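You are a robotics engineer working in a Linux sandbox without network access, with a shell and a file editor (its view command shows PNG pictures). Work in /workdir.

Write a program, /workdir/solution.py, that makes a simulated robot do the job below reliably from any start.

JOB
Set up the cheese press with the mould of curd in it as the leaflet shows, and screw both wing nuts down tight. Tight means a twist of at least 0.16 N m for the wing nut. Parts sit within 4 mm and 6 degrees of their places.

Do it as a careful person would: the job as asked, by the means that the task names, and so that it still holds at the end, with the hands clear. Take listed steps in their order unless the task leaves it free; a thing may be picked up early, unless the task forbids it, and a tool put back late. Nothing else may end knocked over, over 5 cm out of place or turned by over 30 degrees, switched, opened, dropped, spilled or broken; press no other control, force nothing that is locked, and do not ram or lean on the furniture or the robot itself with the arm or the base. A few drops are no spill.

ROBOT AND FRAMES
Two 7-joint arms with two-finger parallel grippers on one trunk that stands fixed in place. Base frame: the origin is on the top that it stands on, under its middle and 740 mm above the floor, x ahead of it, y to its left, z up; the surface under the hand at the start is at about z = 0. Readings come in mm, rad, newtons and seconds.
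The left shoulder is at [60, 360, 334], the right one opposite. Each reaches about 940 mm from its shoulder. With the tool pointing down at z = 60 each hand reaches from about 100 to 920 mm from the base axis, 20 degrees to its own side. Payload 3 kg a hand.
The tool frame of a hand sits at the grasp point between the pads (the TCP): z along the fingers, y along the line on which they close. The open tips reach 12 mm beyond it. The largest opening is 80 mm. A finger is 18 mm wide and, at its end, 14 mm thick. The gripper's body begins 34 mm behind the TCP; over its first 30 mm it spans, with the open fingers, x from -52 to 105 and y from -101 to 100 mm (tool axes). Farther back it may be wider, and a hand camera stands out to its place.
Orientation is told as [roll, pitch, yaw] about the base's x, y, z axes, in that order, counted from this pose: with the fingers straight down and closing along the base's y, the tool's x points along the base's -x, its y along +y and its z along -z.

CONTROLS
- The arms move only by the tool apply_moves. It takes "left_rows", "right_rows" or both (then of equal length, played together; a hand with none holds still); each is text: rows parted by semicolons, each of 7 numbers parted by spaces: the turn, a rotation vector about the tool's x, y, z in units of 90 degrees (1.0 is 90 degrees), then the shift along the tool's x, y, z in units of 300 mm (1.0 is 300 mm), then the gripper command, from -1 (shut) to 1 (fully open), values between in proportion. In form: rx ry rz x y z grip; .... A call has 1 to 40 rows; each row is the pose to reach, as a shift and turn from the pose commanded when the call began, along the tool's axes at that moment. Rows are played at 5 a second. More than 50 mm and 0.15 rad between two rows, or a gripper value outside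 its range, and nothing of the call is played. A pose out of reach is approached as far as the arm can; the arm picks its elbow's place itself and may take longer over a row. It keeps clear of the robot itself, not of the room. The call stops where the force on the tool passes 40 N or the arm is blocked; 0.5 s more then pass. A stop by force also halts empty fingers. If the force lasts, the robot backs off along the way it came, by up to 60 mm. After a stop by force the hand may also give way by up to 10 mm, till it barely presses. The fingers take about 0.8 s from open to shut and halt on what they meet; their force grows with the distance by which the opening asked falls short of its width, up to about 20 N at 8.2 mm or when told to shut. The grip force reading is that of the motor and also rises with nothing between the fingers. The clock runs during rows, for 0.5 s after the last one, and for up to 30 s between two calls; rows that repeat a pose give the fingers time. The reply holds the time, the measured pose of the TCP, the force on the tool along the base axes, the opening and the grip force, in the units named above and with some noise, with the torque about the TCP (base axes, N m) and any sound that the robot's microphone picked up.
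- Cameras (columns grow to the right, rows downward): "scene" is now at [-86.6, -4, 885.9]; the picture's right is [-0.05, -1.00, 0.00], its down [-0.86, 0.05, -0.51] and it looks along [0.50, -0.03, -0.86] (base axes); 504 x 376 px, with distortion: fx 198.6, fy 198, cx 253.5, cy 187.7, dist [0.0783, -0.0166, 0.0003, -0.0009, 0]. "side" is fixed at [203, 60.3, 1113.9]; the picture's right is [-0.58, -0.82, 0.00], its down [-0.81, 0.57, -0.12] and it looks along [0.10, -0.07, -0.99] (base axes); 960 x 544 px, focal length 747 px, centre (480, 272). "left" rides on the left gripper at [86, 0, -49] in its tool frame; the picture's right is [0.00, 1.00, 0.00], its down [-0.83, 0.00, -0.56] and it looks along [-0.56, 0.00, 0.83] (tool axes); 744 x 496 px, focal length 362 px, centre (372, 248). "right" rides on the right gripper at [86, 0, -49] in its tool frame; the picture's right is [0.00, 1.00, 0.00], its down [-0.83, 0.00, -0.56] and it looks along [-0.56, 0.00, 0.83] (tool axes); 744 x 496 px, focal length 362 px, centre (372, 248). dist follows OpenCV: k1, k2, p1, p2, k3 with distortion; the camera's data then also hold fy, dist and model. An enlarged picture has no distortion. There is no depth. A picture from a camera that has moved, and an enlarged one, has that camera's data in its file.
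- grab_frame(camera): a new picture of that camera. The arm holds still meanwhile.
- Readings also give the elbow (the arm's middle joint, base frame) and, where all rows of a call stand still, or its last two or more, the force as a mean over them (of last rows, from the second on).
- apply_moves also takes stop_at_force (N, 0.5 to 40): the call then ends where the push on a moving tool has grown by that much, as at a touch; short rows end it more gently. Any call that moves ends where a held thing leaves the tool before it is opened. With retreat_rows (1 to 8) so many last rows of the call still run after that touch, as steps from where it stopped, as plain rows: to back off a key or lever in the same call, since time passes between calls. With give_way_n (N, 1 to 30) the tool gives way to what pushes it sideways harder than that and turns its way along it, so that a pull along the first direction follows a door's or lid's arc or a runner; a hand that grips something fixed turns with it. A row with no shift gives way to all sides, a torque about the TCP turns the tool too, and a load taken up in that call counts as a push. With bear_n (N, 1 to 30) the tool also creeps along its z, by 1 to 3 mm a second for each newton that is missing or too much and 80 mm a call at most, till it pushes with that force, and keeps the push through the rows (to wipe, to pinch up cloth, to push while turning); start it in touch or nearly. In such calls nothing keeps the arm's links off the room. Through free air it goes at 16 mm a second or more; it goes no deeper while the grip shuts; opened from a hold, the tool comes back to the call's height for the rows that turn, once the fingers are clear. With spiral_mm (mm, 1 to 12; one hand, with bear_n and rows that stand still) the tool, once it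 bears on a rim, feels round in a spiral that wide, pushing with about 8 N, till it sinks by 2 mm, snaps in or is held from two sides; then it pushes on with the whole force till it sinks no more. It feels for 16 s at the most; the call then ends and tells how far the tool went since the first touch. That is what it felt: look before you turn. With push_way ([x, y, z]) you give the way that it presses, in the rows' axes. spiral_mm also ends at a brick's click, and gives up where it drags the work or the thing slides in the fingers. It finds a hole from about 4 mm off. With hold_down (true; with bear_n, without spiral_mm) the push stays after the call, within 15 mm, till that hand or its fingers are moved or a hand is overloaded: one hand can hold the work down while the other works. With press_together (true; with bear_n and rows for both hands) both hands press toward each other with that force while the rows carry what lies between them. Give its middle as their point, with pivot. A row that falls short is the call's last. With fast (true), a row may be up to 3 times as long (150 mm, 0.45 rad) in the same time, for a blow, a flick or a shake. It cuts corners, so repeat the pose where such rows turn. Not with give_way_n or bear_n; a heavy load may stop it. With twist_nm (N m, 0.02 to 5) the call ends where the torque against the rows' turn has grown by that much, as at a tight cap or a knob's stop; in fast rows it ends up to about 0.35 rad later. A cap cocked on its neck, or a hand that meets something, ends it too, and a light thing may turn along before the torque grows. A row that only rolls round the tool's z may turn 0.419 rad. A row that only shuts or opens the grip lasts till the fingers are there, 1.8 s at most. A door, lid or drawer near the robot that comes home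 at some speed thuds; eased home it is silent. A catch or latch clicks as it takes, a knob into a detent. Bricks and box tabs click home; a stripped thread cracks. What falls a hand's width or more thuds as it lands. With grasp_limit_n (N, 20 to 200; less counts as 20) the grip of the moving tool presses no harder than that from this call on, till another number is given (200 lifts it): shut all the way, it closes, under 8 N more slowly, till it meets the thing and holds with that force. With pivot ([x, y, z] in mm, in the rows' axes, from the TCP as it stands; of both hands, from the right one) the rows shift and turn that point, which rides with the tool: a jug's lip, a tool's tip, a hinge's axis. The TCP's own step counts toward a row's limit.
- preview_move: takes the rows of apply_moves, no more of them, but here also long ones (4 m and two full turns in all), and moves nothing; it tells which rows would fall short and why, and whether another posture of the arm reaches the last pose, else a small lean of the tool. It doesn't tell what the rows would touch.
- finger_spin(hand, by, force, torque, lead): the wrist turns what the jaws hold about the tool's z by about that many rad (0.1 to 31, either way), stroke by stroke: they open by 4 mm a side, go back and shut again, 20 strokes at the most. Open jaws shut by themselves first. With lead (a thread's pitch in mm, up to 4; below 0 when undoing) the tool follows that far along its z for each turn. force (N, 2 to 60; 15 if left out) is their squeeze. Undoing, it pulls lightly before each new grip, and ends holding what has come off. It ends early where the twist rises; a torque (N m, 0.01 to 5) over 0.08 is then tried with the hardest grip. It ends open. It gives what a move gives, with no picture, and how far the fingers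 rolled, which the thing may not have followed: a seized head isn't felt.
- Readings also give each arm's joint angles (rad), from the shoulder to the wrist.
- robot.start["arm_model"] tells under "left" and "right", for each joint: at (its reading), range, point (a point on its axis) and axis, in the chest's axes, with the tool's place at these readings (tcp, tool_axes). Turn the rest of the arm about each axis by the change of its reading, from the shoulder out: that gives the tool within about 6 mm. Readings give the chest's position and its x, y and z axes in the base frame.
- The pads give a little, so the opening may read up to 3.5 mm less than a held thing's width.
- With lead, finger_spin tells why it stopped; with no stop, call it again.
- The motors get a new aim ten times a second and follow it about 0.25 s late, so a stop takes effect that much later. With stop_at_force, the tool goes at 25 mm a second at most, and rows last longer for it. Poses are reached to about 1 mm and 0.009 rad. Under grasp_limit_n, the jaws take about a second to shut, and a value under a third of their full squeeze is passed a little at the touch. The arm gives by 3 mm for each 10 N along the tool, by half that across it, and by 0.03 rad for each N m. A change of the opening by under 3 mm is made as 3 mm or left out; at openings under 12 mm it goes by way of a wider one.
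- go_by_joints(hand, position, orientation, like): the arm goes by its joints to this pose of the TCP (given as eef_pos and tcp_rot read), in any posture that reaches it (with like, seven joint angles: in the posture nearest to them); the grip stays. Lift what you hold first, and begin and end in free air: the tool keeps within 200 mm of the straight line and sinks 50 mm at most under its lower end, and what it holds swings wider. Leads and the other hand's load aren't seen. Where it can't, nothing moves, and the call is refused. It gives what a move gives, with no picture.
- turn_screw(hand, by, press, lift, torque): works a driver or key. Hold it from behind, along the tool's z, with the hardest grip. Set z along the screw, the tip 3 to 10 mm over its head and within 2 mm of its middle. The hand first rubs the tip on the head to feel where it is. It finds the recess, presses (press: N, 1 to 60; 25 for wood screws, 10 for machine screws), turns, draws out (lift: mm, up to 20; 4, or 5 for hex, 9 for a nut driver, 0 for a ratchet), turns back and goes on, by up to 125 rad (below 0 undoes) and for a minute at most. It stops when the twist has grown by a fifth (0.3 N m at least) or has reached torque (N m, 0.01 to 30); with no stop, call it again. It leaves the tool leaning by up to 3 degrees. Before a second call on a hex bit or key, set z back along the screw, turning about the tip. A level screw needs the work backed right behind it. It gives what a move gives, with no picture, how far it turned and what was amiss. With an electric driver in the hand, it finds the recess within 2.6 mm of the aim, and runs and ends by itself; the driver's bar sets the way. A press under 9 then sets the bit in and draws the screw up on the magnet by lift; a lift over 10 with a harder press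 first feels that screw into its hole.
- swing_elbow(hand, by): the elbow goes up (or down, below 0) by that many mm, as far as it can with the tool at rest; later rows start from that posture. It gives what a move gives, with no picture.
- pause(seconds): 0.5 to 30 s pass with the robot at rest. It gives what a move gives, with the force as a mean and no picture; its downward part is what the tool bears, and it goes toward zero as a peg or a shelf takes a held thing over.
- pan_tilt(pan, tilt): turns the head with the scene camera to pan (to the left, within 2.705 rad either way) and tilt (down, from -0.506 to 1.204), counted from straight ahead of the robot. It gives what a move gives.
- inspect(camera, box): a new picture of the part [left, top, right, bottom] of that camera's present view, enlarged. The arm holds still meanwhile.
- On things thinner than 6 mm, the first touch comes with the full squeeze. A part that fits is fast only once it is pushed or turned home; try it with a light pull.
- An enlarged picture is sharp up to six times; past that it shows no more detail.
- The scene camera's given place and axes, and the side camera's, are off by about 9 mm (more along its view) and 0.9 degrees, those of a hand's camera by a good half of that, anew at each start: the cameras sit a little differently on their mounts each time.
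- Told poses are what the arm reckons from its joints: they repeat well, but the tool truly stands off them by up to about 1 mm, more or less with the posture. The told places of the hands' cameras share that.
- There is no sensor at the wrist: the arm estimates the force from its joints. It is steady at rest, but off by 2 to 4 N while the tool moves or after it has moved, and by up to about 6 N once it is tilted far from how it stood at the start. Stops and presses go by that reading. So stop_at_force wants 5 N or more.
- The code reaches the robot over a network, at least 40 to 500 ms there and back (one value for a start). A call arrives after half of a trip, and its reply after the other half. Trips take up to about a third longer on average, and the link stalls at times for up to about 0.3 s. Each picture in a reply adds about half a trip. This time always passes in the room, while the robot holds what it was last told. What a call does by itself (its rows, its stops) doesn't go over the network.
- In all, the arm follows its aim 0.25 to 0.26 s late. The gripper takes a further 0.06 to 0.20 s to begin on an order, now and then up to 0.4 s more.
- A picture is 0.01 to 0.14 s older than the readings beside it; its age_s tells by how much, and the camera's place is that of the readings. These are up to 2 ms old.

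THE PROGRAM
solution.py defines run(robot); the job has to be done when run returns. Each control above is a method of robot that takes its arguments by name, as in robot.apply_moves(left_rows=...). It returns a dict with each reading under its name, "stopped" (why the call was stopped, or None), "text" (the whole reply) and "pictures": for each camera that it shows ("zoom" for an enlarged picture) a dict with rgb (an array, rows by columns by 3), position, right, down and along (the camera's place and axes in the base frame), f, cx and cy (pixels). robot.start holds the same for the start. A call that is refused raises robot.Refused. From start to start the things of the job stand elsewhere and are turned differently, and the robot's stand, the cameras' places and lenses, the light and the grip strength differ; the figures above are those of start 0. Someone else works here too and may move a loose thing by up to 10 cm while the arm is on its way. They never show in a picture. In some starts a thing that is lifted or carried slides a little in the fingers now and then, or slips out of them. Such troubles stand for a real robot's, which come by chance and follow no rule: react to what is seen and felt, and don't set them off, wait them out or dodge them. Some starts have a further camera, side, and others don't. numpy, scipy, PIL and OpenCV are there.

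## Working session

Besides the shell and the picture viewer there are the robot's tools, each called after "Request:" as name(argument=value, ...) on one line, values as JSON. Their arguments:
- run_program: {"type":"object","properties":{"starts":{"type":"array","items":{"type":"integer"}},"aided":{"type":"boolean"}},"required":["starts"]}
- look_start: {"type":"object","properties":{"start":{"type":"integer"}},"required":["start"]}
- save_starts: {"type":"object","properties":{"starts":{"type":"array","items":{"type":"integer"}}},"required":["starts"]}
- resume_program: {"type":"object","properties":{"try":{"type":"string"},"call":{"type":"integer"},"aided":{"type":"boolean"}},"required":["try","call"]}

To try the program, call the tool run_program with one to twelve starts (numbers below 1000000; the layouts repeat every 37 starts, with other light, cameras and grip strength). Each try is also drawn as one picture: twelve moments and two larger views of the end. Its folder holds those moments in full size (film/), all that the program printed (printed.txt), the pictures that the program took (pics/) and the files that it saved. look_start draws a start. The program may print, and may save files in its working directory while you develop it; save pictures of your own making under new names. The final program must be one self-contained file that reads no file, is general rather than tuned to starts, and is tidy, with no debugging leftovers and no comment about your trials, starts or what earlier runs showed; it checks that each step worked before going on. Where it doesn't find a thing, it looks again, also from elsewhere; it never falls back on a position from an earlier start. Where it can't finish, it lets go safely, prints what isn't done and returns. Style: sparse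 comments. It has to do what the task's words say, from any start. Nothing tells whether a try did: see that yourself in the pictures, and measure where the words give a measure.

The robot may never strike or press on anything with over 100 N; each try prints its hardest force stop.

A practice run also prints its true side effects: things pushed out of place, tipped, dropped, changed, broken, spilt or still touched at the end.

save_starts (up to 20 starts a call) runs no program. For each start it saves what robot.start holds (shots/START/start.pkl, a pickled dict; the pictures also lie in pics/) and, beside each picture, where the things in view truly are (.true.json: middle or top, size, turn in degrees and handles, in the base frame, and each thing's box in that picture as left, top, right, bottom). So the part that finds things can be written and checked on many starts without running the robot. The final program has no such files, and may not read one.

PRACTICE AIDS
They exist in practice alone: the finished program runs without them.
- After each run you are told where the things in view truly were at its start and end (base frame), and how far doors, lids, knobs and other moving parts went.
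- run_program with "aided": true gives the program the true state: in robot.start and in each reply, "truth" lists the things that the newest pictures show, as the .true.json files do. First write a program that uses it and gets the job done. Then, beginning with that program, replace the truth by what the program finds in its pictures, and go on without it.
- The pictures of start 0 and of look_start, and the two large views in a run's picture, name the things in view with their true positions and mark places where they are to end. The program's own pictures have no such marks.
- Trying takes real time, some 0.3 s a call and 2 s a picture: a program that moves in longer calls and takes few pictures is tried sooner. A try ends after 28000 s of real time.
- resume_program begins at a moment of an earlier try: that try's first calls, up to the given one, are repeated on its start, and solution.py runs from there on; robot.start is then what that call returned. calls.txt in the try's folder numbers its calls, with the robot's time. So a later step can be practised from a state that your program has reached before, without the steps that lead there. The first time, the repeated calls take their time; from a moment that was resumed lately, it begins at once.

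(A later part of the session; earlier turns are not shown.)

```bash
cd /workdir && cat src/f_room.py src/g_plan.py
```

```text
# ---------------------------------------------------------------- the room

def block(*bounds, at=np.eye(4)):
    return Thing(Model([box(*bounds)]), at)


def robot_stand(arms):
    """The arms' feet, as wide as the robot keeps clear of them, and the camera mast between them."""
    stand = [Thing(Model([Cylinder(62, 0, 170), Cylinder(60, 0, 800, at=(-10, 0))]))]
    foot = Model([Cylinder(96, 0, 85), Cylinder(84, 0, 185), box(-155, 20, -95, 95, 0, 120)])
    return stand + [Thing(foot, pose(arm.chain.shoulder * (1, 1, 0))) for arm in arms]


def leaflet(views, mat):
    """The leaflet's board, which leans back behind the mat."""
    slope = mat.T @ pose((MAT.high[0] + 3, 0, 0), turn(EY * 0.42))
    along = np.arange(-900, 900, 5.0)
    points = np.stack(np.meshgrid([15], along, np.arange(20, 90, 10), indexing="ij"), -1)[0]
    white = share("white or steel", apply(slope, points), views).mean(1)
    middle = along[np.argmax(ndimage.uniform_filter1d(white, 88))]
    return block(0, 120, middle - 245, middle + 245, -20, 345, at=slope)


def rests_under(parts):
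    """The blocks under the bars and the rail under the washers."""
    raised = [thing for thing in parts if thing.model.raised and thing.low[2] > MAT_TOP + 5]
    found = [block(x - 8, x + 8, -25, 25, MAT_TOP, MAT_TOP + 10, at=pose(thing.middle * (1, 1, 0), level(thing.T)))
             for thing in raised if thing.model is not WASHER for x in (-50, 50)]
    for a, b in itertools.combinations([thing.middle * (1, 1, 0) for thing in raised if thing.model is WASHER], 2):
        if norm(b - a) < 60:
            found.append(block(-7.5, 7.5, -22, norm(b - a) + 22, MAT_TOP, MAT_TOP + 8, at=pose(a, axes(EZ, b - a))))
    return found


def level(T):
    return turn(EZ * np.arctan2(T[1, 0], T[0, 0]))


# Where the left camera stands and looks (x, y) during a survey, and its roll; mirrored on the right.
SURVEY = [((250, 60, 450), (330, 60), -0.5), ((400, 170, 440), (340, 230), -1.2), ((320, 310, 450), (330, 310), 0),
          ((400, 470, 440), (330, 400), 1.2), ((260, 550, 450), (330, 520), 0.4)]
BY_SIZE = (MOULD, DISH, DRAIN, FOLLOWER, WOODEN_BAR, METAL_BAR, PUSHER, WASHER, SPRING, NUT)


class Room:
    """The robot, the furniture, the loose parts, and the press with what is stacked in it."""

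    def __init__(self, robot):
        self.robot, self.readings = robot, robot.start
        self.arms = [Arm(self, side) for side in ("left", "right")]
        self.stand = robot_stand(self.arms)
        self.furniture = [block(130, 900, -900, 900, -50, 262), block(650, 900, -900, 900, 0, 900)]
        self.mat = self.frame = None
        self.loose, self.stacked = [], []
        self.shifts = itertools.cycle([(0, 0, 0), (40, 50, 30), (-30, -40, 60)])

    def press(self):
        return [self.frame] + [thing.carried(self.frame.T) for thing in self.stacked] if self.frame else []

    def things(self, without=None):
        return [thing for thing in self.loose if thing is not without] + self.press()

    def fixtures(self, without=None):
        return self.stand + self.furniture + self.things(without)

    def obstacles(self, arm, without=None, parked=False):
        return self.fixtures(without) + [arm.other.body(PARKED if parked else None)]

    def is_parked(self, arm):
        return abs(arm.q - PARKED).max() < 0.3

    def park(self, arm):
        if not self.is_parked(arm):
            self.travel(arm, PARKED)

    def travel(self, arm, goal):
        arm.travel(goal, self.obstacles(arm))

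    def draw_back(self):
        for arm in self.arms:
            x, y, z = arm.T[:3, 3]
            arm.move(pose((min(x, 470), y, max(z, 390)), arm.T[:3, :3]), speed=120)

    def view_from(self, arm, eye, at, roll):
        camera = pose(eye, axes(np.subtract(at, eye), turn(EZ * roll) @ EX))
        _, _, q = arm.best_leg(np.array([[camera @ inv(arm.camera.mount)]]), np.zeros(1), self.obstacles(arm))
        if q is None or arm.clearance(q[None], self.obstacles(arm), arm.riders())[0] < 15:
            return []
        with suppress(Setback):
            self.travel(arm, q)
        return [arm.look()]

    def survey(self):
        """Pictures of the whole table, each time from other places."""
        views, shift = [], next(self.shifts)
        for arm in self.arms:
            self.park(arm.other)
            arm.grip(80)
            side = np.sign(arm.chain.shoulder[1])
            for eye, (x, y), roll in SURVEY:
                views += self.view_from(arm, np.add(eye, shift) * (1, side, 1), (x, side * y, 0), side * roll)
        return views

    def take_in(self):
        """Calibrates the cameras on the mat and the larger parts, and maps the table."""
        self.draw_back()
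        views, cameras = self.survey(), [arm.camera for arm in self.arms]
        marks = [Thing(MAT, pose(mat.middle * (1, 1, 0), level(mat.T @ spin(EZ, PI * (mat.T[0, 0] < 0)))))
                 for mat in find(MAT, views, None, doubt=5)]
        if not marks:
            raise Setback("the mat wasn't found")
        for camera in cameras:
            camera.balance(views, marks[0])
        board = leaflet(views, marks[0])
        for part in (FRAME, DISH, DRAIN, FOLLOWER, WOODEN_BAR):
            marks += find(part, views, marks[0], others=marks[1:], avoid=self.stand + [board], doubt=4)
        for doubt in (8, 2):
            marks = calibrate(cameras, views, marks, doubt)
        self.mat = marks[0]
        self.find_frame(views)
        self.furniture = [block(-400, 1000, -1200, 1200, -50, 0), board,
                          block(-155, 155, -420, 420, -10, MAT_TOP, at=self.mat.T),
                          block(365, 900, -1200, 1200, 0, 1100, at=self.mat.T)]
        self.list_parts(views, [step[0] for step in STEPS])
        self.furniture += rests_under(self.loose)

    def find_frame(self, views):
        found = find(FRAME, views, self.mat, avoid=self.stand)
        if not found:
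            raise Setback("the frame wasn't found")
        self.set_frame(found[0].T)

    def set_frame(self, T):
        if self.frame and T[:3, 0] @ self.frame.T[:3, 0] < 0:
            T = T @ spin(EZ, PI)
        self.frame = Thing(FRAME, T)

    def find(self, part, views, count=1, near=None, without=None):
        return find(part, views, self.mat, count, near, self.things(without), self.stand + self.furniture[1:2])

    def list_parts(self, views, wanted):
        self.loose = []
        for part in BY_SIZE:
            if part in wanted:
                self.loose += self.find(part, views, wanted.count(part))


# ---------------------------------------------------------------- planning

class Seat:
    """Where a part goes, in the frame's axes, and what guides it there."""

    def __init__(self, index, stacked):
        self.index, (self.part, self.x, _) = index, STEPS[index]
        below = [k for k in range(index) if STEPS[k][1] in (0, self.x) or not self.x]
        self.z = stacked[below[-1]].T[2, 3] + STEPS[below[-1]][2] if below else BASE_TOP
        self.rods = [self.x] if self.x else [] if self.part.round else [-ROD_AT, ROD_AT]
        if self.rods:
            self.marks = [Thing(THREAD, pose((x, 0, ROD_TOP))) for x in self.rods]
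            self.guide = Thing(Model(self.marks))
            self.entry = ROD_TOP - self.z
        else:
            self.guide = stacked[-1] if stacked else Thing(Model(FRAME.solids[1:2]))
            self.marks = [self.guide]
            self.entry = self.guide.high[2] + 0.6 - self.z
        off = self.guide.middle[:2]
        self.T = pose((self.x, 0, self.z) if self.rods else (*off - unit(off) * min(norm(off), 0.7), self.z))


class Way:
    """A grasp with a straight approach to it, and the posture in which that begins."""

    def __init__(self, cost=np.inf, arm=None, grasp=None, leg=None, q=None):
        self.cost, self.arm, self.grasp, self.leg, self.q = cost, arm, grasp, leg, q

    @property
    def bottom(self):
        return self.leg[np.argmin(self.leg[:, 2, 3].round(3))]


def near_pose(G):
    """A pose just over a grasp, from which the way to it keeps to the plane between the pads."""
    return moved(G, 35 * unit(EZ - G[:3, 1] * G[2, 1]))


def pick_leg(G, rise):
    """The way down to a grasp, from a pose that lies so far off the near one."""
    near = near_pose(G)
    return hops([moved(near, rise), near], 3) + hops([near, G], 2) + [G]


def pick_legs(G):
    """Ways to a grasp: partly along the tool, straight down, and in from either side."""
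    rises = [45 * unit(EZ - G[:3, 2]), 50 * EZ] + [20 * EZ + y * G[:3, 1] for y in (-50, 50)]
    return [pick_leg(G, rise) for rise in rises]


def sights(top, mark, mount):
    """Two poses to either side of a tool pose, from which the camera has a mark well in view."""
    camera, across = top @ mount, top[:3, 1]
    ahead, sight = np.cross(across, EZ), mark - camera[:3, 3]
    slopes = np.tan(np.clip(np.arctan2(camera[:3, 2] @ ahead, -camera[2, 2]) + np.array([-0.3, 0.2]), -1, 1))
    shift = sight @ ahead - np.clip(sight @ ahead, *-sight[2] * slopes)
    return [moved(top, ahead * shift + across * y) for y in (46, -46)]


def place_leg(G, height, marks, mount):
    """Two poses to look at each mark from, the pose over the seat, and the way down; three poses make each hop."""
    top = moved(G, EZ * height)
    stops = [T for k, mark in enumerate(marks) for T in sights(top, mark, mount)[::1 - 2 * k]]
    return hops(stops + [top], 3) + hops([top, G], 7) + [G]


def squared_up(thing):
    """The pose to grasp a part by. One that can roll is taken as if it had rolled until it lay level."""
    part, T = thing.model, thing.T
    level = pose(T[:3, 3], level_axes(T))
    if part is NUT and abs(T[2, 2]) < 0.7:
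        level = NUT.nearest_alike(level @ spin(EZ, PI / 2), T)
        return level if gap(level, T)[1] < 0.42 else T
    return level if part.round and abs(T[2, 2]) < 0.999 else T


def grasp_poses(thing, T, roll=0.45):
    """The tool poses, pointing more or less down, that stand to a thing as T does; and their costs."""
    G = squared_up(thing) @ thing.model.alike @ T
    G = G[(G[:, 2, 2] < -0.3) & (abs(G[:, 2, 1]) < roll)]
    return G, 1.5 * (1 + G[:, 2, 2]) + 2 * abs(G[:, 2, 1]) + 0.4 * np.maximum(-G[:, 2, 0], 0)


class Planner:
    def __init__(self, room):
        self.room, self.tried = room, []

    def choose(self, arm, grasp, opening, poses, costs, legs_to, without, near=()):
        """The best way to one of some tool poses on which the arm keeps clear of all but one thing."""
        if not len(poses):
            return Way()
        obstacles = self.room.obstacles(arm, without, parked=True)
        near = obstacles + list(near)
        spare = hand_clearance(near, np.array(poses), opening)
        for other, G in self.tried:
            spare[(other is arm) & (abs(np.array(poses) - G)[:, :3] < (0.2, 0.2, 0.2, 10)).all((1, 2))] = 0
        options = [(leg, costs[k] + 0.3 * min(rank, 2), spare[k])
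                   for k in np.flatnonzero(spare > 0) for rank, leg in enumerate(legs_to(poses[k]))]
        if not options:
            return Way()
        legs, costs, spare = (np.array(column) for column in zip(*options))
        spare = np.minimum(spare, hand_clearance(near, legs[:, :-1], opening).min(1))
        legs, costs = legs[spare > 0], (costs + 0.4 * np.maximum(1 - spare / 6, 0))[spare > 0]
        cost, index, q = arm.best_leg(legs, costs, obstacles)
        return Way() if q is None else Way(cost, arm, grasp, legs[index], q)

    def pick(self, arm, grasp, thing, without):
        room = self.room
        inside = (abs(apply(room.frame.back, thing.middle)[:2]) < FRAME.high[:2]).all()
        rise = EZ * max(room.frame.high[2] - thing.low[2], 55)
        legs_to = (lambda G: [pick_leg(G, rise)]) if inside else pick_legs
        poses, costs = grasp_poses(thing, grasp.entry, 0.45 if gap(grasp.entry, grasp.T)[1] < 0.1 else 0.2)
        return self.choose(arm, grasp, grasp.wide, poses, costs, legs_to, without, [thing])

    def place(self, arm, grasp, seat, without=None):
        part, frame = seat.part, self.room.frame.T
        drops = (0, 8, 16, 24, 32) if part is WASHER else (seat.entry,) if part is NUT else (0,)
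        options = list(itertools.product(drops, DISH.turns if part is NUT else part.turns))
        poses = [frame @ moved(seat.T, EZ * drop) @ S @ grasp.T for drop, S in options]
        marks = [apply(frame, mark.middle) for mark in seat.marks]

        def legs_to(G):
            leg = place_leg(G, frame[2, 3] + ROD_TOP + 28 - (G @ inv(grasp.T))[2, 3], marks, arm.camera.mount)
            return [leg + [G @ spin(EZ, angle) for angle in np.linspace(0, SWEEP + 0.2, 13)[1:] if part is NUT]]

        return self.choose(arm, grasp, grasp.ajar, poses, [drop / 20 * (part is WASHER) for drop, _ in options],
                           legs_to, without)

    def visit(self, seat):
        """The best way for either empty hand to a seat."""
        holds = [grasp for grasp in seat.part.holds if grasp.final]
        for grasp in holds:
            way = min((self.place(arm, grasp, seat) for arm in self.room.arms), key=lambda way: way.cost)
            if way.arm:
                return way
        raise Setback(f"no hand gets to the seat of the {seat.part.name}")

    def put_down(self, arm, grasp, stopovers, without=None):
        """The best way to one of some resting poses; a wing nut may be let go leaning."""
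        poses, costs = [], []
        for thing, cost in stopovers:
            part = thing.model
            for lean in (0, 0.2, -0.2, 0.4, -0.4) if part is NUT and thing.T[2, 2] > 0.9 else (0,):
                R = turn(thing.T[:3, :3] @ grasp.T[:3, 1] * lean) @ thing.T[:3, :3]
                leaning = Thing(part, set_down(part, R, thing.middle[None], self.room.mat)[0])
                leaning = leaning.carried(pose(EZ * 5 * (part is WASHER)))
                for G, own in zip(*grasp_poses(leaning, grasp.T, 0.08)):
                    poses.append(G)
                    costs.append(cost + own + 3 * abs(lean))
        return self.choose(arm, grasp, grasp.ajar, poses, costs, lambda G: pick_legs(G)[:1], without)

    def stopovers(self, part, rests, near):
        """Resting poses on free, flat ground on the mat or close beside it, and their costs."""
        room, radius = self.room, min(part.reach, 65)
        things = room.things() + room.stand + room.furniture[1:2] + room.furniture[3:]
        spots = apply(room.mat.T, np.mgrid[-120:121:20, -500:501:20, 0:1].reshape(3, -1).T)
        rim = ground(room.mat, spots[:, None] + heading(np.arange(8) * PI / 4) * (radius + 25))
        spots[:, 2] = rim.max(1) + 3
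        reach = np.min([abs(norm((spots - arm.chain.shoulder)[:, :2]) - 430) for arm in room.arms], 0)
        spare = clearance(things, spots[:, None], radius, 120)
        cost = (120 - spare + 0.4 * reach + 0.05 * norm(spots - near) + 6 * (MAT_TOP - rim.min(1))) / 100
        cost[(spare < 15) | (np.ptp(rim, axis=1) > 0)] = np.inf
        found = []
        for _ in range(6):
            best = np.argmin(cost)
            for rest in rests if np.isfinite(cost[best]) else []:
                for yaw in range(1 if rest is UPRIGHT and part.round else 6 if rest is UPRIGHT or part.flip is not None else 12):
                    thing = Thing(part, set_down(part, turn(EZ * yaw * PI / 6) @ rest, spots[best][None], room.mat)[0])
                    if (clearance(things, apply(thing.T, part.cover[:, :3])[None], part.cover[:, 3]) > 0
                            and np.ptp(ground(room.mat, thing.corners())) == 0):
                        found.append((thing, cost[best]))
            cost[norm(spots - spots[best]) < 130] = np.inf
        return found

    def transfer(self, things, destination, without, enough=0):
        """The cheapest way to take one of the things with a grasp that also suits its destination."""
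        best = (np.inf, None, None)
        for grasp, thing in itertools.product(things[0].model.holds, things):
            for arm in sorted(self.room.arms, key=lambda arm: norm(arm.chain.shoulder - thing.middle)):
                if enough < best[0] > grasp.cost + 1.5 and destination.may_suit(arm, grasp):
                    there = self.pick(arm, grasp, thing, without or thing)
                    if grasp.cost + there.cost + 0.5 < best[0]:
                        cost = grasp.cost + there.cost + destination.cost(arm, grasp)
                        best = min(best, (cost, thing, there), key=lambda option: option[0])
        return best

    def destinations(self, things, seat):
        """The seat; then stopovers from which it can be reached; then those from which these can."""
        part, without = seat.part, things[0] if len(things) == 1 else None
        found = [Destination(lambda arm, grasp: self.place(arm, grasp, seat, without))]
        yield found[0]
        for rests in [[UPRIGHT]] + [[ON_SIDE]] * (len(part.rests) > 1):
            good = []
            for thing, cost in self.stopovers(part, rests, things[0].middle):
                for goal in found if len(good) < 14 else []:
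                    onward = self.transfer([thing], goal, without, enough=20)[0]
                    if np.isfinite(onward):
                        good.append((thing, cost + onward / 3))
                        break
            found.append(Destination(lambda arm, grasp, good=good: self.put_down(arm, grasp, good, without), good))
            yield found[-1]

    def next_move(self, things, seat):
        """Which part to take and how; and the stopovers for it, unless it can go straight into the press."""
        for destination in self.destinations(things, seat):
            _, thing, way = self.transfer(things, destination, None)
            if thing:
                return thing, way, destination.stopovers
        raise Setback(f"no arm can take the {seat.part.name} where it lies")


class Destination:
    """The seat or a set of stopovers, with the cost of getting there for each arm and grasp."""

    def __init__(self, way, stopovers=None):
        self.way, self.stopovers, self.known = way, stopovers, {}

    def may_suit(self, arm, grasp):
        return (grasp.final or self.stopovers is not None) and self.known.get((arm, grasp), 0) < np.inf

    def cost(self, arm, grasp):
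        if (arm, grasp) not in self.known:
            self.known[arm, grasp] = self.way(arm, grasp).cost
        return self.known[arm, grasp]
```

```bash
cd /workdir && sed -n 1,270p src/h_job.py
```

```text
# ----------------------------------------------------------------- the job

class Moved(Setback):
    """A thing lies elsewhere than was planned for."""


class Descent:
    """The line down which a held part goes to its seat."""

    def __init__(self, arm, target, top):
        self.arm, self.target, self.top, self.aside = arm, target, top, np.zeros(3)

    def tool_at(self, height):
        held = self.arm.held
        T = moved(self.target, self.target[:3, 2] * height + self.aside)
        return held.model.nearest_alike(T, self.top @ held.T, held.model is NUT) @ held.back

    @property
    def height(self):
        held = self.arm.held
        return apply(self.arm.T, held.middle)[2] - apply(self.target, held.model.middle)[2]

    def lower(self, height, speed, force):
        T = self.tool_at(height)
        self.arm.way_out = [moved(T, self.target[:3, 2] * (self.top - T)[2, 3])]
        return self.arm.feel(T, speed=speed, force=force)


class Crank:
    """Fingers that stand on either side of a nut on its rod and push its wings round with their edges.

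    Nothing is clamped, so the rod isn't pulled about. Angles count about the tool's z from the start pose.
    """
    GAP, CLEAR, TOUCH, SLACK = 27, 64, 0.74, 0.4

    def __init__(self, arm, start, wings):
        self.arm, self.start, self.angle = arm, start, 0.0
        self.wings = np.arctan2(-wings @ start[:3, 0], wings @ start[:3, 1]) - 0.25

    def turn_to(self, angle, step, **options):
        angles = np.linspace(self.angle, angle, int(abs(angle - self.angle) / step) + 2)
        stop = self.arm.play([self.start @ spin(EZ, a) for a in angles], **options)
        self.angle = angle + wrap(rotvec((inv(self.start) @ self.arm.aim)[:3, :3])[2] - angle)
        if stop and "torque grew" not in stop:
            raise Setback(f"the {self.arm.side} arm stopped: {stop}")

    @property
    def twist(self):
        return self.arm.reading("wrist_torque")[2]

    def stroke(self, free):
        """Pushes the wings on, briskly through a free angle, until they resist or the wrist's sweep ends.

        Tells how far they went and what twist they bore. The twist is the drop in the reading as the
        fingers let go, for the reading itself wanders while the arm moves.
        """
        arm = self.arm
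        self.turn_to((self.wings - self.TOUCH - self.SLACK) % PI, 0.39)
        arm.grip(self.GAP)
        first = self.angle + self.SLACK
        self.turn_to(min(first + max(free, 0), SWEEP), 0.2, **({"twist_nm": 0.5} if free > 0 else {}))
        while self.angle < SWEEP - 0.01:
            self.turn_to(self.angle + 0.08, 0.1)
            log("   step", self.angle, self.twist, arm.opening, arm.reading("grip_force")) if self.twist > 0.1 or arm.reading("grip_force") > 1.5 else 0  #dev
            if self.twist > 0.2 or arm.reading("grip_force") > 2:
                break
        self.wings = max(self.angle, first) + self.TOUCH
        loaded = self.twist
        arm.grip(self.CLEAR)
        return max(self.angle - first, 0), loaded - self.twist


class Job:
    def __init__(self, robot):
        self.room = Room(robot)
        self.planner = Planner(self.room)
        self.way, self.failures, self.trouble, self.searches = Way(), 0, None, []
        self.wound, self.rounds = {ROD_AT: FREE_RUN, -ROD_AT: FREE_RUN}, 0

    def set_out(self, way, opening=None):
        """Brings a hand to where a way begins."""
        self.way = way
        self.room.park(way.arm.other)
        if opening:
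            way.arm.grip(opening)
        self.room.travel(way.arm, way.q)

    # Taking a part

    def locate(self, arm, thing, views):
        """Looks at a loose part from where the hand is, and tells where it now lies."""
        room, part = self.room, thing.model
        others = room.things(thing)
        view = arm.look(thing.corners(), 10)
        seen = refit(thing, [view], others, mat=room.mat)
        dev_snap("locate", view, seen, trust(seen, [view]))  #dev
        if trust(seen, [view]) < 0.33 or norm(seen.middle - thing.middle) > 4:
            views[:] = [arm.look()]
            options = [seen] + [refit(found, views, others, mat=room.mat)
                                for found in room.find(part, views, 1, thing.middle, thing)]
            seen = max(options, key=lambda option: trust(option, views))
            dev_snap("search", views[0], seen, trust(seen, views))  #dev
            if trust(seen, views) < 0.2:
                room.loose.remove(thing)
                raise Moved(f"the {part.name} is no longer where it was")
        if norm(seen.middle - thing.middle) > 4 + 4 * (not views):
            views.clear()
        views.append(view)
        if len(views) > 1:
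            seen = refit(seen, views, others, 1.5, 0.04, room.mat)
        room.loose[room.loose.index(thing)] = seen
        if part.apart(seen.T, thing.T) > 10 + part.reach / 10:
            raise Moved(f"the {part.name} has moved")
        return seen

    def asides(self, arm):
        """Up to two poses beside the present one to which the hand is free to go."""
        room, top = self.room, arm.aim
        across, ahead = top[:3, 1], np.cross(top[:3, 1], EZ)
        poses = [moved(top, by) for by in (42 * across, -42 * across, 30 * EZ - 30 * ahead, 30 * EZ + 30 * ahead)]
        return [T for T in poses if hand_clearance(room.obstacles(arm), np.array(in_steps(top, [T], 12, 1)), arm.jaws).min() > 5
                and arm.can_follow([T, top], room.obstacles(arm), 2)][:2]

    def approach(self, thing, way):
        """Brings the open fingers round a part, looking at it on the way. Tells where it and the grasp are."""
        room, arm, grasp, part = self.room, way.arm, way.grasp, thing.model
        self.set_out(way, grasp.wide)
        views, top, G = [], way.leg[0], way.leg[-1]
        thing = self.locate(arm, thing, views)
        for T in self.asides(arm):
            arm.way_out = [top]
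            with suppress(Setback):
                arm.move(T)
            thing = self.locate(arm, thing, views)
        arm.move(top)
        for low in (False, True):
            G = part.nearest_alike(squared_up(thing), G @ inv(grasp.entry)) @ grasp.entry
            stops = [near_pose(G), G]
            if (hand_clearance(room.fixtures(), np.array(in_steps(arm.aim, stops, 10, 1)), grasp.wide).min() < -0.9
                    or not arm.can_follow(stops, room.obstacles(arm, thing))):
                raise Moved(f"the way to the {part.name} isn't free")
            arm.way_out = [near_pose(G), top]
            if arm.feel(*stops[:1 + low]) and gap(arm.T, stops[low])[0] > 2.5:
                raise Setback(f"the fingers met something on their way to the {part.name}")
            if not low:
                thing = self.locate(arm, thing, views)
        if part is NUT and abs(thing.T[2, 0]) > 0.12 and abs(thing.T[:3, 0] @ G[:3, 1]) > 0.8:
            # One wing's tip lies on the ground, so the fingers have to skim that.
            arm.feel(moved(G, -EZ * 6), speed=6, force=5)
            log("skim", (arm.T - G)[2, 3], (arm.aim - G)[2, 3])  #dev
            arm.move(moved(G, EZ * ((arm.T - G)[2, 3] + 0.5)))
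        return thing, G

    def pick(self, thing, way):
        arm, grasp, part = way.arm, way.grasp, thing.model
        thing, G = self.approach(thing, way)
        log("pick", part.name, arm.side, thing.middle, "tilt", np.degrees(np.arccos(min(thing.T[2, 2], 1))), "pitch", np.degrees(np.arcsin(grasp.T[2, 0])))  #dev
        slip = inv(arm.T) @ G
        arm.grip(80 if grasp.inside else 0)
        arm.move(arm.aim)
        log("opening", arm.opening, grasp.width)  #dev
        if abs(arm.opening - grasp.width) > 3.5:
            arm.grip(grasp.wide)
            raise Setback(f"the fingers missed the {part.name}")
        centred = pose(slip[:3, 3] * (1, 0, 1), turn(rotvec(slip[:3, :3]) * EY))
        arm.held, arm.grasp = Thing(part, centred @ inv(grasp.T) @ grasp.entry @ inv(G) @ thing.T), grasp
        self.room.loose.remove(thing)
        self.failures, self.searches = 0, [self.search_seat, self.search_table]
        arm.move(near_pose(G), speed=30)
        arm.move(way.leg[0], speed=50)
        arm.way_out = []
        self.check_hold(arm)

    def check_hold(self, arm):
        """Measures how the part sits in the fingers."""
        part, T = arm.held.model, arm.held.T
        if abs(arm.opening - arm.grasp.width) > 4:
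            raise Setback(f"the {part.name} isn't held as it should be")
        view = arm.look(apply(arm.T, arm.held.corners()), 8).from_hand()
        best = fit(part, T, [view], (0.6, 1, 0.3), 0.01)
        first = best  #dev
        for shift, tilt in (((3, 1, 3), (0.02, 0.08, 0.02)), ((8, 1, 8), (0.02, 0.25, 0.02))):
            slid = fit(part, fit(part, T, [view], shift, tilt, starts=60).T, [view], (0.6, 0.6, 0.3), 0.01)
            if slid.support > 1.2 * best.support + 0.03:
                best = slid
        dev_snap("hold", view, best, first.support, offset(part, T, best.T))  #dev
        if trust(best, [view]) < 0.15:
            raise Setback(f"the {part.name} isn't held as it should be")
        arm.held = best

    def let_go(self, arm):
        thing = arm.held.carried(arm.T)
        arm.held = None
        arm.grip(arm.grasp.ajar)
        arm.move(arm.aim)
        return thing

    def put_down(self, arm, stopovers=None):
        """Sets the held part down on free ground, at one of the given resting poses if it can."""
        room, part, planner = self.room, arm.held.model, self.planner
        way = planner.put_down(arm, arm.present_grasp(), stopovers or [])
        if not way.arm:
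            anywhere = planner.stopovers(part, part.rests, arm.T[:3, 3])
            way = planner.put_down(arm, arm.present_grasp(), anywhere)
            way = way if way.arm else planner.put_down(arm, arm.grasp, anywhere)
        if not way.arm:
            raise Setback(f"there is no room to put the {part.name} down")
        self.set_out(way)
        G = way.leg[-1]
        arm.way_out = [near_pose(G), way.leg[0]]
        if not arm.feel(near_pose(G), moved(G, EZ * 5)):
            arm.feel(moved(G, -EZ), speed=6, force=5)
        thing = self.let_go(arm)
        R = thing.T[:3, :3]
        R = swing(R[:, 2], EZ) @ R if R[2, 2] > 0.8 else R
        room.loose.append(Thing(part, set_down(part, R, thing.middle[None], room.mat)[0]))
        self.searches = []
        log("put down", part.name, room.loose[-1].middle, thing.T[2, :3])  #dev
        arm.back_out()

    # Putting it into the press

    def track_press(self, arm):
        """Measures where the press stands, and searches for it if it has been moved."""
        room, before, views = self.room, self.room.frame, [arm.look()]
        press = Model([Thing(FRAME)] + room.stacked)

        def fit_from(T, shift, yaw):
            return fit(press, T, views, (shift, shift, 0.05), (1e-4, 1e-4, yaw), room.loose, finest=0.3)

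        found = fit_from(before.T, 3, 0.015)
        dev_snap("press", views[0], found, offset(press, before.T, found.T))  #dev
        if found.support < 0.33:
            steps = itertools.product(range(-100, 101, 25), range(-100, 101, 25), (-0.25, 0, 0.25))
            guesses = [moved(before.T, (x, y, 0)) @ spin(EZ, yaw) for x, y, yaw in steps]
            best = max((fit_from(T, 10, 0.1) for T in guesses), key=lambda option: option.support * option.count ** 0.3)
            if best.support > 1.3 * found.support:
                found = fit_from(best.T, 3, 0.015)
            dev_snap("press search", views[0], found, offset(press, before.T, found.T))  #dev
        if found.support < 0.24:
            raise Setback("the press isn't to be seen")
        room.set_frame(found.T)
        if FRAME.apart(before.T, found.T) > 10:
            raise Moved("the press has moved")

    def sight(self, arm, way, things):
        """Looks at each of some things in the press from both sides. Tells the pictures and the pose over the seat."""
        *stops, top = way.leg[::3][:2 * len(things) + 1]
        views = []
        for k, T in enumerate(stops):
            arm.move(T)
            views.append(arm.look(things[k // 2].carried(self.room.frame.T).corners(), 6))
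        return views, top

    def line_up(self, arm, seat, way):
        """Measures the seat and the hold, and brings the part just over its entry."""
        room = self.room
        views, top = self.sight(arm, way, seat.marks)
        self.check_hold(arm)
        guide = seat.guide.carried(room.frame.T)
        others = room.press()[1:] if seat.rods else room.press()[:-1]
        found = fit(guide.model, guide.T, views, 1.5, (1e-4, 1e-4, 0.004), others, finest=0.1, points=3)
        dev_snap("guide", views[-1], found, offset(guide.model, guide.T, found.T), others=others)  #dev
        if found.support < 0.2:
            raise Setback(f"the seat of the {seat.part.name} isn't to be seen")
        descent = Descent(arm, found.T @ seat.guide.back @ seat.T, top)
        arm.move(descent.tool_at(ROD_TOP + 28 - seat.z), speed=60)
        if descent.lower(seat.entry + 12, 25, 8):
```

```bash
cd /workdir && sed -n 271,530p src/h_job.py; cat devtail.py; cat build.sh; cat ed.py
```

```text
            raise Setback(f"the {seat.part.name} met something on its way down")
        self.check_hold(arm)
        return descent

    def enter(self, arm, seat, descent):
        """Gets the part past its entry, feeling round for it where it is blocked."""
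        goal = max(seat.entry - (14 if len(seat.rods) > 1 else 8), 2)
        rings = [heading(np.arange(6 * k) * PI / 3 / k + k) * k for k in (1, 2)]
        for count, aside in enumerate(np.vstack([np.zeros(3), *rings]) * seat.part.play):
            descent.aside = aside
            arm.move(descent.tool_at(seat.entry + 5), descent.tool_at(seat.entry + 3), speed=30)
            touched, hold = descent.lower(goal, 6, 5), arm.held
            log("entry", count, aside, descent.height - seat.entry, touched)  #dev
            if seat.rods or touched and count % 3 == 0:
                self.check_hold(arm)
            if descent.height < goal + 3.5 and gap(hold.T, arm.held.T)[1] < 0.035 + 1 / seat.part.reach:
                return
            arm.move(moved(arm.aim, EZ * (seat.entry + 4 - descent.height + np.ptp(arm.held.carried(arm.T).corners()[:, 2]) - seat.part.height)), speed=20)
        raise Setback(f"the {seat.part.name} doesn't go in")

    def sink(self, arm, seat, descent, way):
        """Lowers a part that has entered until it rests on its seat; one on the rods may slide the last bit."""
        part = seat.part
        drop = (self.room.frame.back @ way.bottom @ inv(way.grasp.T))[2, 3] - seat.z
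        for force in (7, 10, 14):
            if descent.height < drop + 6 or not descent.lower(drop + 4, 25, force):
                break
        if drop < 1:
            descent.lower(-4, 6, 5)
        log("height", part.name, descent.height, "entry", seat.entry, "drop", drop)  #dev
        if descent.height > (seat.entry - 8 if seat.rods else 8 if part is FOLLOWER else 4):
            raise Setback(f"the {part.name} doesn't go down to its seat")

    def start_thread(self, arm, seat, descent):
        """Sets the nut on its rod and turns it, until a light pull shows that the thread holds it."""
        for aside in np.vstack([np.zeros(3), heading(np.arange(4) * PI / 2)]):
            descent.aside = aside
            arm.move(descent.tool_at(seat.entry + 4), speed=30)
            descent.lower(seat.entry - 4, 6, 5)
            start, axis = arm.aim, pose(apply(arm.aim, arm.held.T[:3, 3] * (1, 0, 1)))
            steps = [axis @ spin(EZ, -angle) @ inv(axis) @ start for angle in np.linspace(0, SWEEP, 32)]
            if not arm.can_follow(steps[::4], self.room.obstacles(arm)):
                raise Setback("the wrist can't turn the nut as it is held")
            arm.way_out = [moved(steps[-1], EZ * 30)]
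            arm.play(steps, bear_n=4)
            height, pressed = arm.T[2, 3], arm.aim
            arm.feel(moved(pressed, EZ * 4), speed=5, force=9)
            log("thread", aside, descent.height - seat.entry, "sank", start[2, 3] - height, "rise", arm.T[2, 3] - height, arm.reading("wrist_force"))  #dev
            if arm.T[2, 3] < height + 1.8:
                arm.move(pressed)
                self.wound[seat.x] = SWEEP
                return
            arm.move(*[moved(T, EZ * 8) for T in steps[::-4] + [start]])
            self.check_hold(arm)
        raise Setback("the nut doesn't take the thread")

    def install(self, arm, seat):
        room, part = self.room, seat.part
        way = self.planner.place(arm, arm.present_grasp(), seat)
        if not way.arm:
            self.failures += 1
            raise Moved(f"the {part.name} can't be put in as it is held")
        self.set_out(way)
        self.track_press(arm)
        descent = self.line_up(arm, seat, way)
        dev_hook(self, arm, seat, locals())  #dev
        if part is NUT:
            self.start_thread(arm, seat, descent)
        else:
            self.enter(arm, seat, descent)
            self.sink(arm, seat, descent, way)
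        left = self.let_go(arm)
        arm.back_out()
        target = left.T if part is NUT else descent.target
        views = [arm.look(apply(target, part.corners), 12)]
        arm.move(arm.aim @ spin(EZ, -1) if part is NUT else way.leg[0])
        self.confirm(seat, target, views + [arm.look(apply(target, part.corners), 12)])

    def find_at(self, seat, target, views):
        """The part as the pictures show it at or near its seat."""
        part, others = seat.part, self.room.press()[:seat.index + 1]
        if part is NUT:
            fits = [fit(NUT, target @ spin(EZ, k * PI / 8), views, (1.5, 1.5, 4), (0.01, 0.01, 0.2), others) for k in range(8)]
            return max(fits, key=lambda option: trust(option, views))
        seen = refit(Thing(part, target), views, others, 2, 0.03)
        crooked = refit(Thing(part, target), views, others, 6, 0.15) if not seat.rods else seen
        return crooked if trust(crooked, views) > 1.3 * trust(seen, views) + 0.05 else seen

    def confirm(self, seat, target, views):
        """Counts the part as stacked if the pictures show it at its seat."""
        room, part = self.room, seat.part
        seen = self.find_at(seat, target, views)
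        dev_snap("seated", views[-1], seen, trust(seen, views), offset(part, target, seen.T), others=room.press())  #dev
        if trust(seen, views, 0.05) < 0.15:
            raise Setback(f"the {part.name} isn't at its seat")
        self.searches, off = [], abs(offset(part, target, seen.T))
        if not seat.rods and (norm(off[:2]) > 3.5 or off[2] > 4.5 or abs(seen.T[2, 2]) < np.cos(0.08)):
            room.loose.append(seen)
            raise Moved(f"the {part.name} sits crooked")
        T = seat.T if seat.rods and part is not NUT else room.frame.back @ seen.T
        room.stacked.append(Thing(part, pose((*T[:2, 3], T[2, 3] if part in (FOLLOWER, NUT) else seat.z), level(T))))

    def tighten(self, index):
        """Runs a nut down its rod until it bears well over the twist that is asked for."""
        room, seat = self.room, Seat(index, self.room.stacked)
        way = self.planner.visit(seat)
        arm = way.arm
        self.set_out(way, Crank.CLEAR)
        self.track_press(arm)
        views, top = self.sight(arm, way, [room.stacked[index]])
        nut = self.find_at(seat, room.frame.T @ room.stacked[index].T, views)
        dev_snap("nut", views[-1], nut, trust(nut, views), apply(room.frame.back, nut.T[:3, 3]))  #dev
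        if trust(nut, views, 0.05) < 0.15:
            room.stacked, self.rounds, self.searches = room.stacked[:index], 0, [self.search_seat, self.search_table]
            raise Setback("a wing nut isn't to be seen on its rod")
        start = pose((*nut.T[:2, 3], room.frame.T[2, 3] + seat.z + 21), top[:3, :3])
        arm.move(moved(start, EZ * 45))
        arm.way_out = [arm.aim]
        if arm.feel(start) and gap(arm.T, start)[0] > 3:
            raise Setback("the fingers met something on their way to the nut")
        crank, twists = Crank(arm, start, nut.T[:3, 0]), [0]
        try:
            while max(twists) < 0.27 and sum(twist > 0.2 for twist in twists) < 3:
                if self.wound[seat.x] > FREE_RUN + 40 or sum(twist > 0.1 for twist in twists) > 6:
                    raise Failed("a wing nut turns on without getting tight")
                angle, twist = crank.stroke(FREE_RUN - self.wound[seat.x] if max(twists) < 0.1 else 0)
                self.wound[seat.x] += angle
                twists.append(twist)
                log("stroke", angle, "wound", self.wound[seat.x], "twist", twist)  #dev
        finally:
            arm.way_out = [moved(arm.aim, EZ * 45)]
            wings = (room.frame.back @ start @ spin(EZ, crank.wings))[:3, 1]
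            height = max(ROD_TOP - self.wound[seat.x] * PITCH / (2 * PI), seat.z)
            room.stacked[index] = Thing(NUT, pose((seat.x, 0, height), axes(EZ, np.cross(EZ, wings))))
            arm.grip(Crank.CLEAR)
        self.wound[seat.x] = max(self.wound[seat.x], FREE_RUN)
        self.rounds += 1
        arm.back_out()

    # Keeping track

    def search_seat(self, seat):
        way, part = self.planner.visit(seat), seat.part
        self.set_out(way, way.grasp.ajar)
        self.track_press(way.arm)
        views, _ = self.sight(way.arm, way, [Thing(part, seat.T)] * len(seat.marks))
        self.confirm(seat, self.room.frame.T @ moved(seat.T, EZ * 5 * (part is NUT)), views)

    def search_table(self, seat):
        room = self.room
        room.list_parts(room.survey(), [part for part, _, _ in STEPS[seat.index:]])
        log("listed", [(t.model.name, t.middle.round().tolist()) for t in room.loose])  #dev
        if all(thing.model is not seat.part for thing in room.loose):
            raise Setback(f"the {seat.part.name} isn't to be found")
        self.searches = []

    def advance(self):
        """One go at the next thing to do, from whatever state the last go has left."""
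        room = self.room
        if len(room.stacked) == len(STEPS):
            return self.tighten(TIGHTENING[self.rounds])
        seat = Seat(len(room.stacked), room.stacked)
        arm = next((arm for arm in room.arms if arm.held), None)
        if arm and self.failures > 1:
            return self.put_down(arm)
        if arm:
            self.check_hold(arm)
            return self.install(arm, seat)
        things = [thing for thing in room.loose if thing.model is seat.part]
        if self.searches or not things:
            self.searches = self.searches or [self.search_table, self.search_seat]
            return self.searches.pop(0)(seat)
        self.searches = [] if self.planner.tried else [self.search_table]
        thing, way, stopovers = self.planner.next_move(things, seat)
        self.searches = []
        self.pick(thing, way)
        if stopovers is None:
            return self.install(way.arm, seat)
        self.failures = 1
        self.put_down(way.arm, stopovers)

    def free_hands(self):
        for arm in self.room.arms:
            if arm.held and not 2 < arm.opening < 78:
                arm.held = None
            try:
                arm.back_out()
            except Stuck:
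                if arm.held:
                    self.let_go(arm)
                arm.back_out()

    def persist(self, action, done, tries):
        """Repeats an action until it has had its effect, steering clear of ways that have failed."""
        self.planner.tried.clear()
        for _ in range(tries):
            if done():
                return
            self.way = Way()
            try:
                self.free_hands()
                action()
            except Setback as trouble:
                log("SETBACK", trouble)  #dev
                self.trouble = trouble
                self.failures += 1
                if not self.way.arm:
                    self.planner.tried.clear()
                elif not isinstance(trouble, Moved):
                    self.planner.tried.append((self.way.arm, self.way.bottom))
        if not done():
            raise Failed(self.trouble)

    @property
    def progress(self):
        return len(self.room.stacked) + self.rounds

    def run(self):
        room = self.room
        self.persist(room.take_in, lambda: room.loose or room.stacked, 4)
        while self.progress < len(STEPS) + len(TIGHTENING):
            dev_state(self)  #dev
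            self.persist(self.advance, lambda reached=self.progress: self.progress > reached, 16)

    def wind_up(self, arm):
        """Leaves a hand empty and clear."""
        room = self.room
        with suppress(Failed):
            self.persist(lambda: self.put_down(arm), lambda: not arm.held, 3)
        if arm.held:
            with suppress(Setback):
                arm.way_out = [arm.aim]
                arm.feel(moved(arm.aim, -EZ * arm.aim[2, 3]))
            self.let_go(arm)
        with suppress(Failed):
            self.persist(lambda: room.park(arm), lambda: room.is_parked(arm), 3)

    def left_to_do(self):
        return ([f"put in the {part.name}" for part, _, _ in STEPS[len(self.room.stacked):]]
                + ["tighten a wing nut"] * (2 - self.rounds))


def run(robot):
    job = Job(robot)  #final
    job = dev_job(robot)  #dev
    try:
        job.run()
    except Failed as failure:
        print(f"Stopped: {failure}.")
    for arm in sorted(job.room.arms, key=lambda arm: not arm.held):
        job.wind_up(arm)
    print("Not done: " + ", ".join(job.left_to_do()) + "." if job.left_to_do() else "The press is set up and tight.")


# ---- dev only
import pickle,base64,time as _time
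np.set_printoptions(suppress=True,precision=2,linewidth=220)
DEV={'n':0,'t':0,'snap':0,'text':0}
RESUME=None
def _f(a): return f'{a:.2f}' if isinstance(a,(float,np.floating)) else (str(np.r_[a[:3],np.degrees(a[3:])]) if isinstance(a,np.ndarray) and a.shape==(6,) else str(a))
def log(*a):
    if DEV.get('stdout'): return print(f"[{DEV['t']:.0f}]",*map(_f,a),flush=True)
    with open('log.txt','a') as f: print(f"[{DEV['t']:.0f}]",*map(_f,a),file=f)
def dev_predict(arm,steps):
    q=DEV['q0']=arm.q
    for T in steps: q=arm.chain.follow(q,T)[0]
    DEV['q']=q
def dev_call(arm,control,args,reply):
    DEV['t']=reply['time']
    if control=='apply_moves' and not reply.get('stopped') and abs(arm.q-DEV['q']).max()>.05: log('  drift',arm.side,DEV['q0'],'->',DEV['q'],'got',arm.q)
    if control=='go_by_joints' and abs(arm.q-arm.chain.from_reading(args['like'])).max()>.05: log('  posture',arm.side,arm.chain.from_reading(args['like']),'got',arm.q)
    if "short" in reply["text"] or "clear" in reply["text"]: log("  TEXT",[l[:200] for l in reply["text"].split("\n") if "short" in l or "clear" in l])
    if reply.get('stopped'):
        log('  stop',control,reply['stopped'].split('): ')[-1][:50],np.array(reply[arm.side+'_wrist_force']),*([] if 'force' in reply['stopped'] else [arm.q]))
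    for l in reply['text'].split('\n'):
        if any(w in l.lower() for w in('sound','heard','thud','crack','click')): log('  SOUND',l[:120])
def dev_snap(name,view,thing,*a,others=()):
    DEV['snap']+=1; im=view.rgb.copy(); uv=edge_points(thing.model,thing.T,view,others,(0.35*thing.model.reach**.62+.3)/1.5)[0]
    for p in uv: cv2.circle(im,tuple((p*16).astype(int)),20,(255,0,255),-1,cv2.LINE_AA,4)
    cv2.putText(im,f"{DEV['snap']} {name}",(5,24),0,.8,(255,255,0),2); cv2.imwrite(f"s{DEV['snap']:03d}.jpg",im[...,::-1])
    log(f"  s{DEV['snap']}",name,f'{thing.support:.2f}/{thing.count}',*a)
PARTS={p.name:p for p in BY_SIZE}
def dev_state(job):
    r=job.room; pk=lambda L:[(t.model.name,t.T) for t in L]
    st=dict(start={k:v for k,v in r.robot.start.items() if k not in('pictures','truth')},pics={a.side:{**r.robot.start['pictures'][a.side],'rgb':None} for a in r.arms},
        arms=[(a.camera.told,a.camera.mount,a.camera.tint,a.aim,a.jaws) for a in r.arms],mat=r.mat.T,frame=r.frame.T,loose=pk(r.loose),stacked=pk(r.stacked),
        furniture=[(np.c_[t.model.low,t.model.high].ravel(),t.T) for t in r.furniture],time=DEV['t'],wound=job.wound,rounds=job.rounds)
    pickle.dump(st,open(f'state{job.progress}.pkl','wb')); log('=== STEP',job.progress,STEPS[min(len(r.stacked),14)][0].name)
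def dev_job(robot):
    if RESUME is None: return Job(robot)
    st=pickle.loads(base64.b64decode(RESUME))
    class R:
        start={**st['start'],**robot.start,'pictures':{k:{**v,'rgb':np.zeros((496,744,3),np.uint8)} for k,v in st['pics'].items()}}
        def __getattr__(s,k): return getattr(robot,k)
    job=Job(R()); r=job.room
    for a,v in zip(r.arms,st['arms']): a.camera.told,a.camera.mount,a.camera.tint,a.aim,a.jaws=v
    r.mat,r.frame=Thing(MAT,st['mat']),Thing(FRAME,st['frame']); r.loose,r.stacked=([Thing(PARTS[n],T) for n,T in st[k]] for k in('loose','stacked'))
    r.furniture=[block(*b,at=T) for b,T in st['furniture']]; DEV['t']=st['time']; job.wound=st.get('wound',job.wound); job.rounds=st.get('rounds',0); return job
def dev_hook(*a): pass
#!/bin/bash
# build.sh            dev build;  build.sh final;  build.sh RUN STEP  (resume build; prints the call number)
cd /workdir
if [ "$1" = final ]; then cat src/[a-z]_*.py | grep -v '#dev$' | sed 's/  #final$//' > solution.py; exit; fi
cat src/[a-z]_*.py devtail.py | grep -v '#final$' > solution.py
if [ -n "$2" ]; then echo "RESUME='$(base64 -w0 runs/$1/state$2.pkl)'" >> solution.py
 python3 -c "import pickle;print('time',pickle.load(open('runs/$1/state$2.pkl','rb'))['time'])"; fi
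[ -f extra.py ] && cat extra.py >> solution.py; true
def sub(f,a,b,n=1):
    s=open(f).read(); assert a in s,(f,a); open(f,'w').write(s.replace(a,b,n))
def cut(f,a,b,new):
    s=open(f).read(); i=s.index(a); j=s.index(b,i) if b else len(s); open(f,'w').write(s[:i]+new+s[j:])
A,B,C,D,E,F,G,H=['/workdir/src/'+n+'.py' for n in 'a_kin b_shapes c_parts d_vision e_arm f_room g_plan h_job'.split()]
```

```bash
cd /workdir && cat q.py; cat pt.sh; ls; cat /tmp/cov.py; cat /tmp/d.py; ls runs/043_start127 | grep -v '^s[0-9]' | head -40; cat lg.sh
```

```text
exec(open('dev.py').read())
def load(run,k,n=0):
    st=pickle.load(open(f'runs/{run}/state{k}.pkl','rb')); job=Job(Fake(n)); r=job.room
    PARTS={p.name:p for p in BY_SIZE}
    for a,v in zip(r.arms,st['arms']): a.camera.told,a.camera.mount,a.camera.tint,a.aim,a.jaws=v
    r.mat,r.frame=Thing(MAT,st['mat']),Thing(FRAME,st['frame']); r.loose,r.stacked=([Thing(PARTS[n],T) for n,T in st[k]] for k in('loose','stacked'))
    r.furniture=[block(*b,at=T) for b,T in st['furniture']]; return job

from PIL import Image
def pitch(g): return int(round(np.degrees(np.arcsin(np.clip(g.T[2,0],-1,1)))))
def getview(job,run,name,side,opening=60):
    f=glob.glob(f'runs/{run}/pics/{name:03d}_*.json')[0]; p=json.load(open(f)); p['rgb']=np.array(Image.open(f[:-4]+'png').convert('RGB'))
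    arm=job.room.arms[side=='right']; tool=camera_pose(p)@inv(arm.camera.told)
    return View(p,tool,arm.camera,[Thing(fingers(opening),tool)])
def draw(view,thing,others=()):
    im=view.rgb.copy(); uv=edge_points(thing.model,thing.T,view,others,(0.35*thing.model.reach**.62+.3)/2.5)[0]
    for p in uv: cv2.circle(im,tuple((p*16).astype(int)),20,(0,255,255),-1,cv2.LINE_AA,4)
    return im
from mont import mont
def why(r,th,holds,arms=None):
    near=r.fixtures(th)+[th]; P=Planner(r)
    for g in holds:
        G,c=grasp_poses(th,g.entry)
        if not len(G): continue
        sp=hand_clearance(near,G,g.wide); b=sp.argmax(); s=f"p{pitch(g)} w{g.width} at{g.T[:3,3].round(0)} n{len(G)} hand {sp.max():.1f} "
        if sp.max()<=0:
            if sp.max()>-4: print(s,[getattr(t.model,'name','blk%d'%i) for i,t in enumerate(near) if hand_clearance([t],G[[b]],g.wide)[0]<0])
            continue
        for a in arms or r.arms:
            q,i=a.chain.postures(G[sp>0],.09,.11)
            if not len(q): s+=f' | {a.side[0]} noIK'; continue
            obs=r.obstacles(a,th,parked=True); room=a.clearance(q,obs); k=room.argmax()
            s+=f' | {a.side[0]} room {room[k]:.0f} own {a.clearance(q[[k]],[])[0]:.0f} {[j for j,o in enumerate(obs) if a.clearance(q[[k]],[o])[0]<min(0,a.clearance(q[[k]],[])[0]-.01)]} cost {P.pick(a,g,th,th).cost:.1f}'
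        print(s)
#!/bin/bash
# offline planner test on two cores
a=(); b=(); i=0; for n in "$@"; do if ((i++%2)); then b+=($n); else a+=($n); fi; done
cd /workdir; (OMP_NUM_THREADS=1 python3 /tmp/p.py ${a[@]} > /tmp/p1.out 2>&1 & OMP_NUM_THREADS=1 python3 /tmp/p.py ${b[@]} > /tmp/p2.out 2>&1; wait)
sort -n /tmp/p1.out /tmp/p2.out | python3 -c "
import sys,re
for l in sys.stdin:
    p=l.strip().split(' | '); print(p[0],' | '.join(x for x in p[1:] if 'FAIL' in x or x.count('~')>1 or '[' in x or 'unseen' in x or any(float(v)>2.2 for v in re.findall(r'[lr>](\d\.\d)',x))),p[-1].split()[-1] if len(p)>1 else '')"
build.sh
dev.py
devlib.py
devtail.py
devvis.py
dims.py
ed.py
exp.sh
extra_small.py
fake.py
kin0.py
lg.sh
lsstarts.py
meas.py
mont.py
ms.py
ortho.py
p_offline.py
pics
pt.sh
q.py
rs.sh
runs
shots
solution.py
sph0.py
src
start0
surveys
v
# pick coverage for dropped parts:  cov.py PART SEED N
import sys
__name__='x'
exec(open('/workdir/p_offline.py').read()); exec(open('/workdir/q.py').read().split('from mont import mont')[1])
part={'spring':SPRING,'nut':NUT,'pusher':PUSHER,'washer':WASHER}[sys.argv[1]]; rng=np.random.default_rng(int(sys.argv[2])); bad=[]; n=0
step=[s[0] for s in STEPS].index(part)
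def case():
    while True:
        L=int(rng.integers(37)); r=world(L)
        if r is None: continue
        for k in range(step): r.stacked.append(Thing(STEPS[k][0],Seat(k,r.stacked).T))
        want=[s[0] for s in STEPS[step:]]; r.loose=[t for t in r.loose if t.model in want]
        own=[t for t in r.loose if t.model is part]
        if not own: continue
        t0=own[rng.integers(len(own))]; r.loose.remove(t0)
        p=t0.middle+np.r_[rng.normal(size=2)*35,0]; R=turn(EZ*rng.uniform(0,7))@part.rests[rng.choice([0,2,3,4,5] if part is NUT else [len(part.rests)-1])]
        th=Thing(part,set_down(part,R,p[None],r.mat)[0]); pts=th.corners()
        if np.ptp(ground(r.mat,pts))>0 or clearance(r.things()+r.furniture[1:2]+r.furniture[3:],pts[None],0)[0]<0 or norm(p[:2]-(60,360))<90 or norm(p[:2]-(60,-360))<90 or norm(p[:2])<70: continue
        r.loose.append(th); return L,r,th
if len(sys.argv)>3:
  for i in range(int(sys.argv[3])):
    L,r,th=case(); P=Planner(r); ok=False
    for g in part.holds:
        for a in sorted(r.arms,key=lambda a:norm(a.chain.shoulder-th.middle)):
            if P.pick(a,g,th,th).arm: ok=True; break
        if ok: break
    if not ok: m=apply(r.mat.back,th.middle); print(i,'L',L,th.middle.round(),'mat',m[:2].round(),'foot',norm(th.middle[:2]-(60,360)).round(),'z',th.T[:3,2].round(2),flush=True); bad.append(i)
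  print(sys.argv[1],len(bad),'of',sys.argv[3])
src=open('/tmp/p.py').read().split("if __name__")[0]; exec(src)
def stage(n,k):
    r=world(n)
    for i in range(k):
        s=Seat(i,r.stacked); c=[t for t in r.loose if t.model is s.part]
        if c: r.loose.remove(c[0])
        r.stacked.append(Thing(s.part,s.T))
    return r,Planner(r),Seat(k,r.stacked)
if __name__=='__main__':
  for n,k in ((4,4),(5,4),(2,5),(5,10),(7,10)):
    r,P,seat=stage(n,k); th=[t for t in r.loose if t.model is seat.part][0]
    print(n,seat.part.name,th.middle,th.T[:3,2],'frame',r.frame.T[:3,3],r.frame.T[:3,0])
    for g in seat.part.holds:
        print('  ',pitch(g),[(a.side[0],round(P.pick(a,g,th).cost,1),round(P.place(a,g,seat,th).cost,1),round(P.put_down(a,g,[UPRIGHT],th).cost,1)) for a in r.arms])
calls.txt
film
film.png
log.txt
pics
printed.txt
solution.py
state0.pkl
state1.pkl
state10.pkl
state11.pkl
state12.pkl
state13.pkl
state14.pkl
state2.pkl
state3.pkl
state4.pkl
state5.pkl
state6.pkl
state7.pkl
state8.pkl
state9.pkl
#!/bin/bash
# lg.sh RUN : setbacks and outcome of each start of a run
for d in /workdir/runs/$1_start*; do echo "## $(basename $d) $(tail -1 $d/calls.txt | cut -d' ' -f1-3) | $(tail -2 $d/printed.txt | tr '\n' ' ' | cut -c1-150)"
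awk '/=== STEP/{s=$4} /SETBACK|SOUND|TEXT|put down|listed|no touch|] entry [1-9]|stroke.*twist 0.[2-9]/{print "  " s, substr($0,1,170)}' $d/log.txt | head -${2:-24}; done
```

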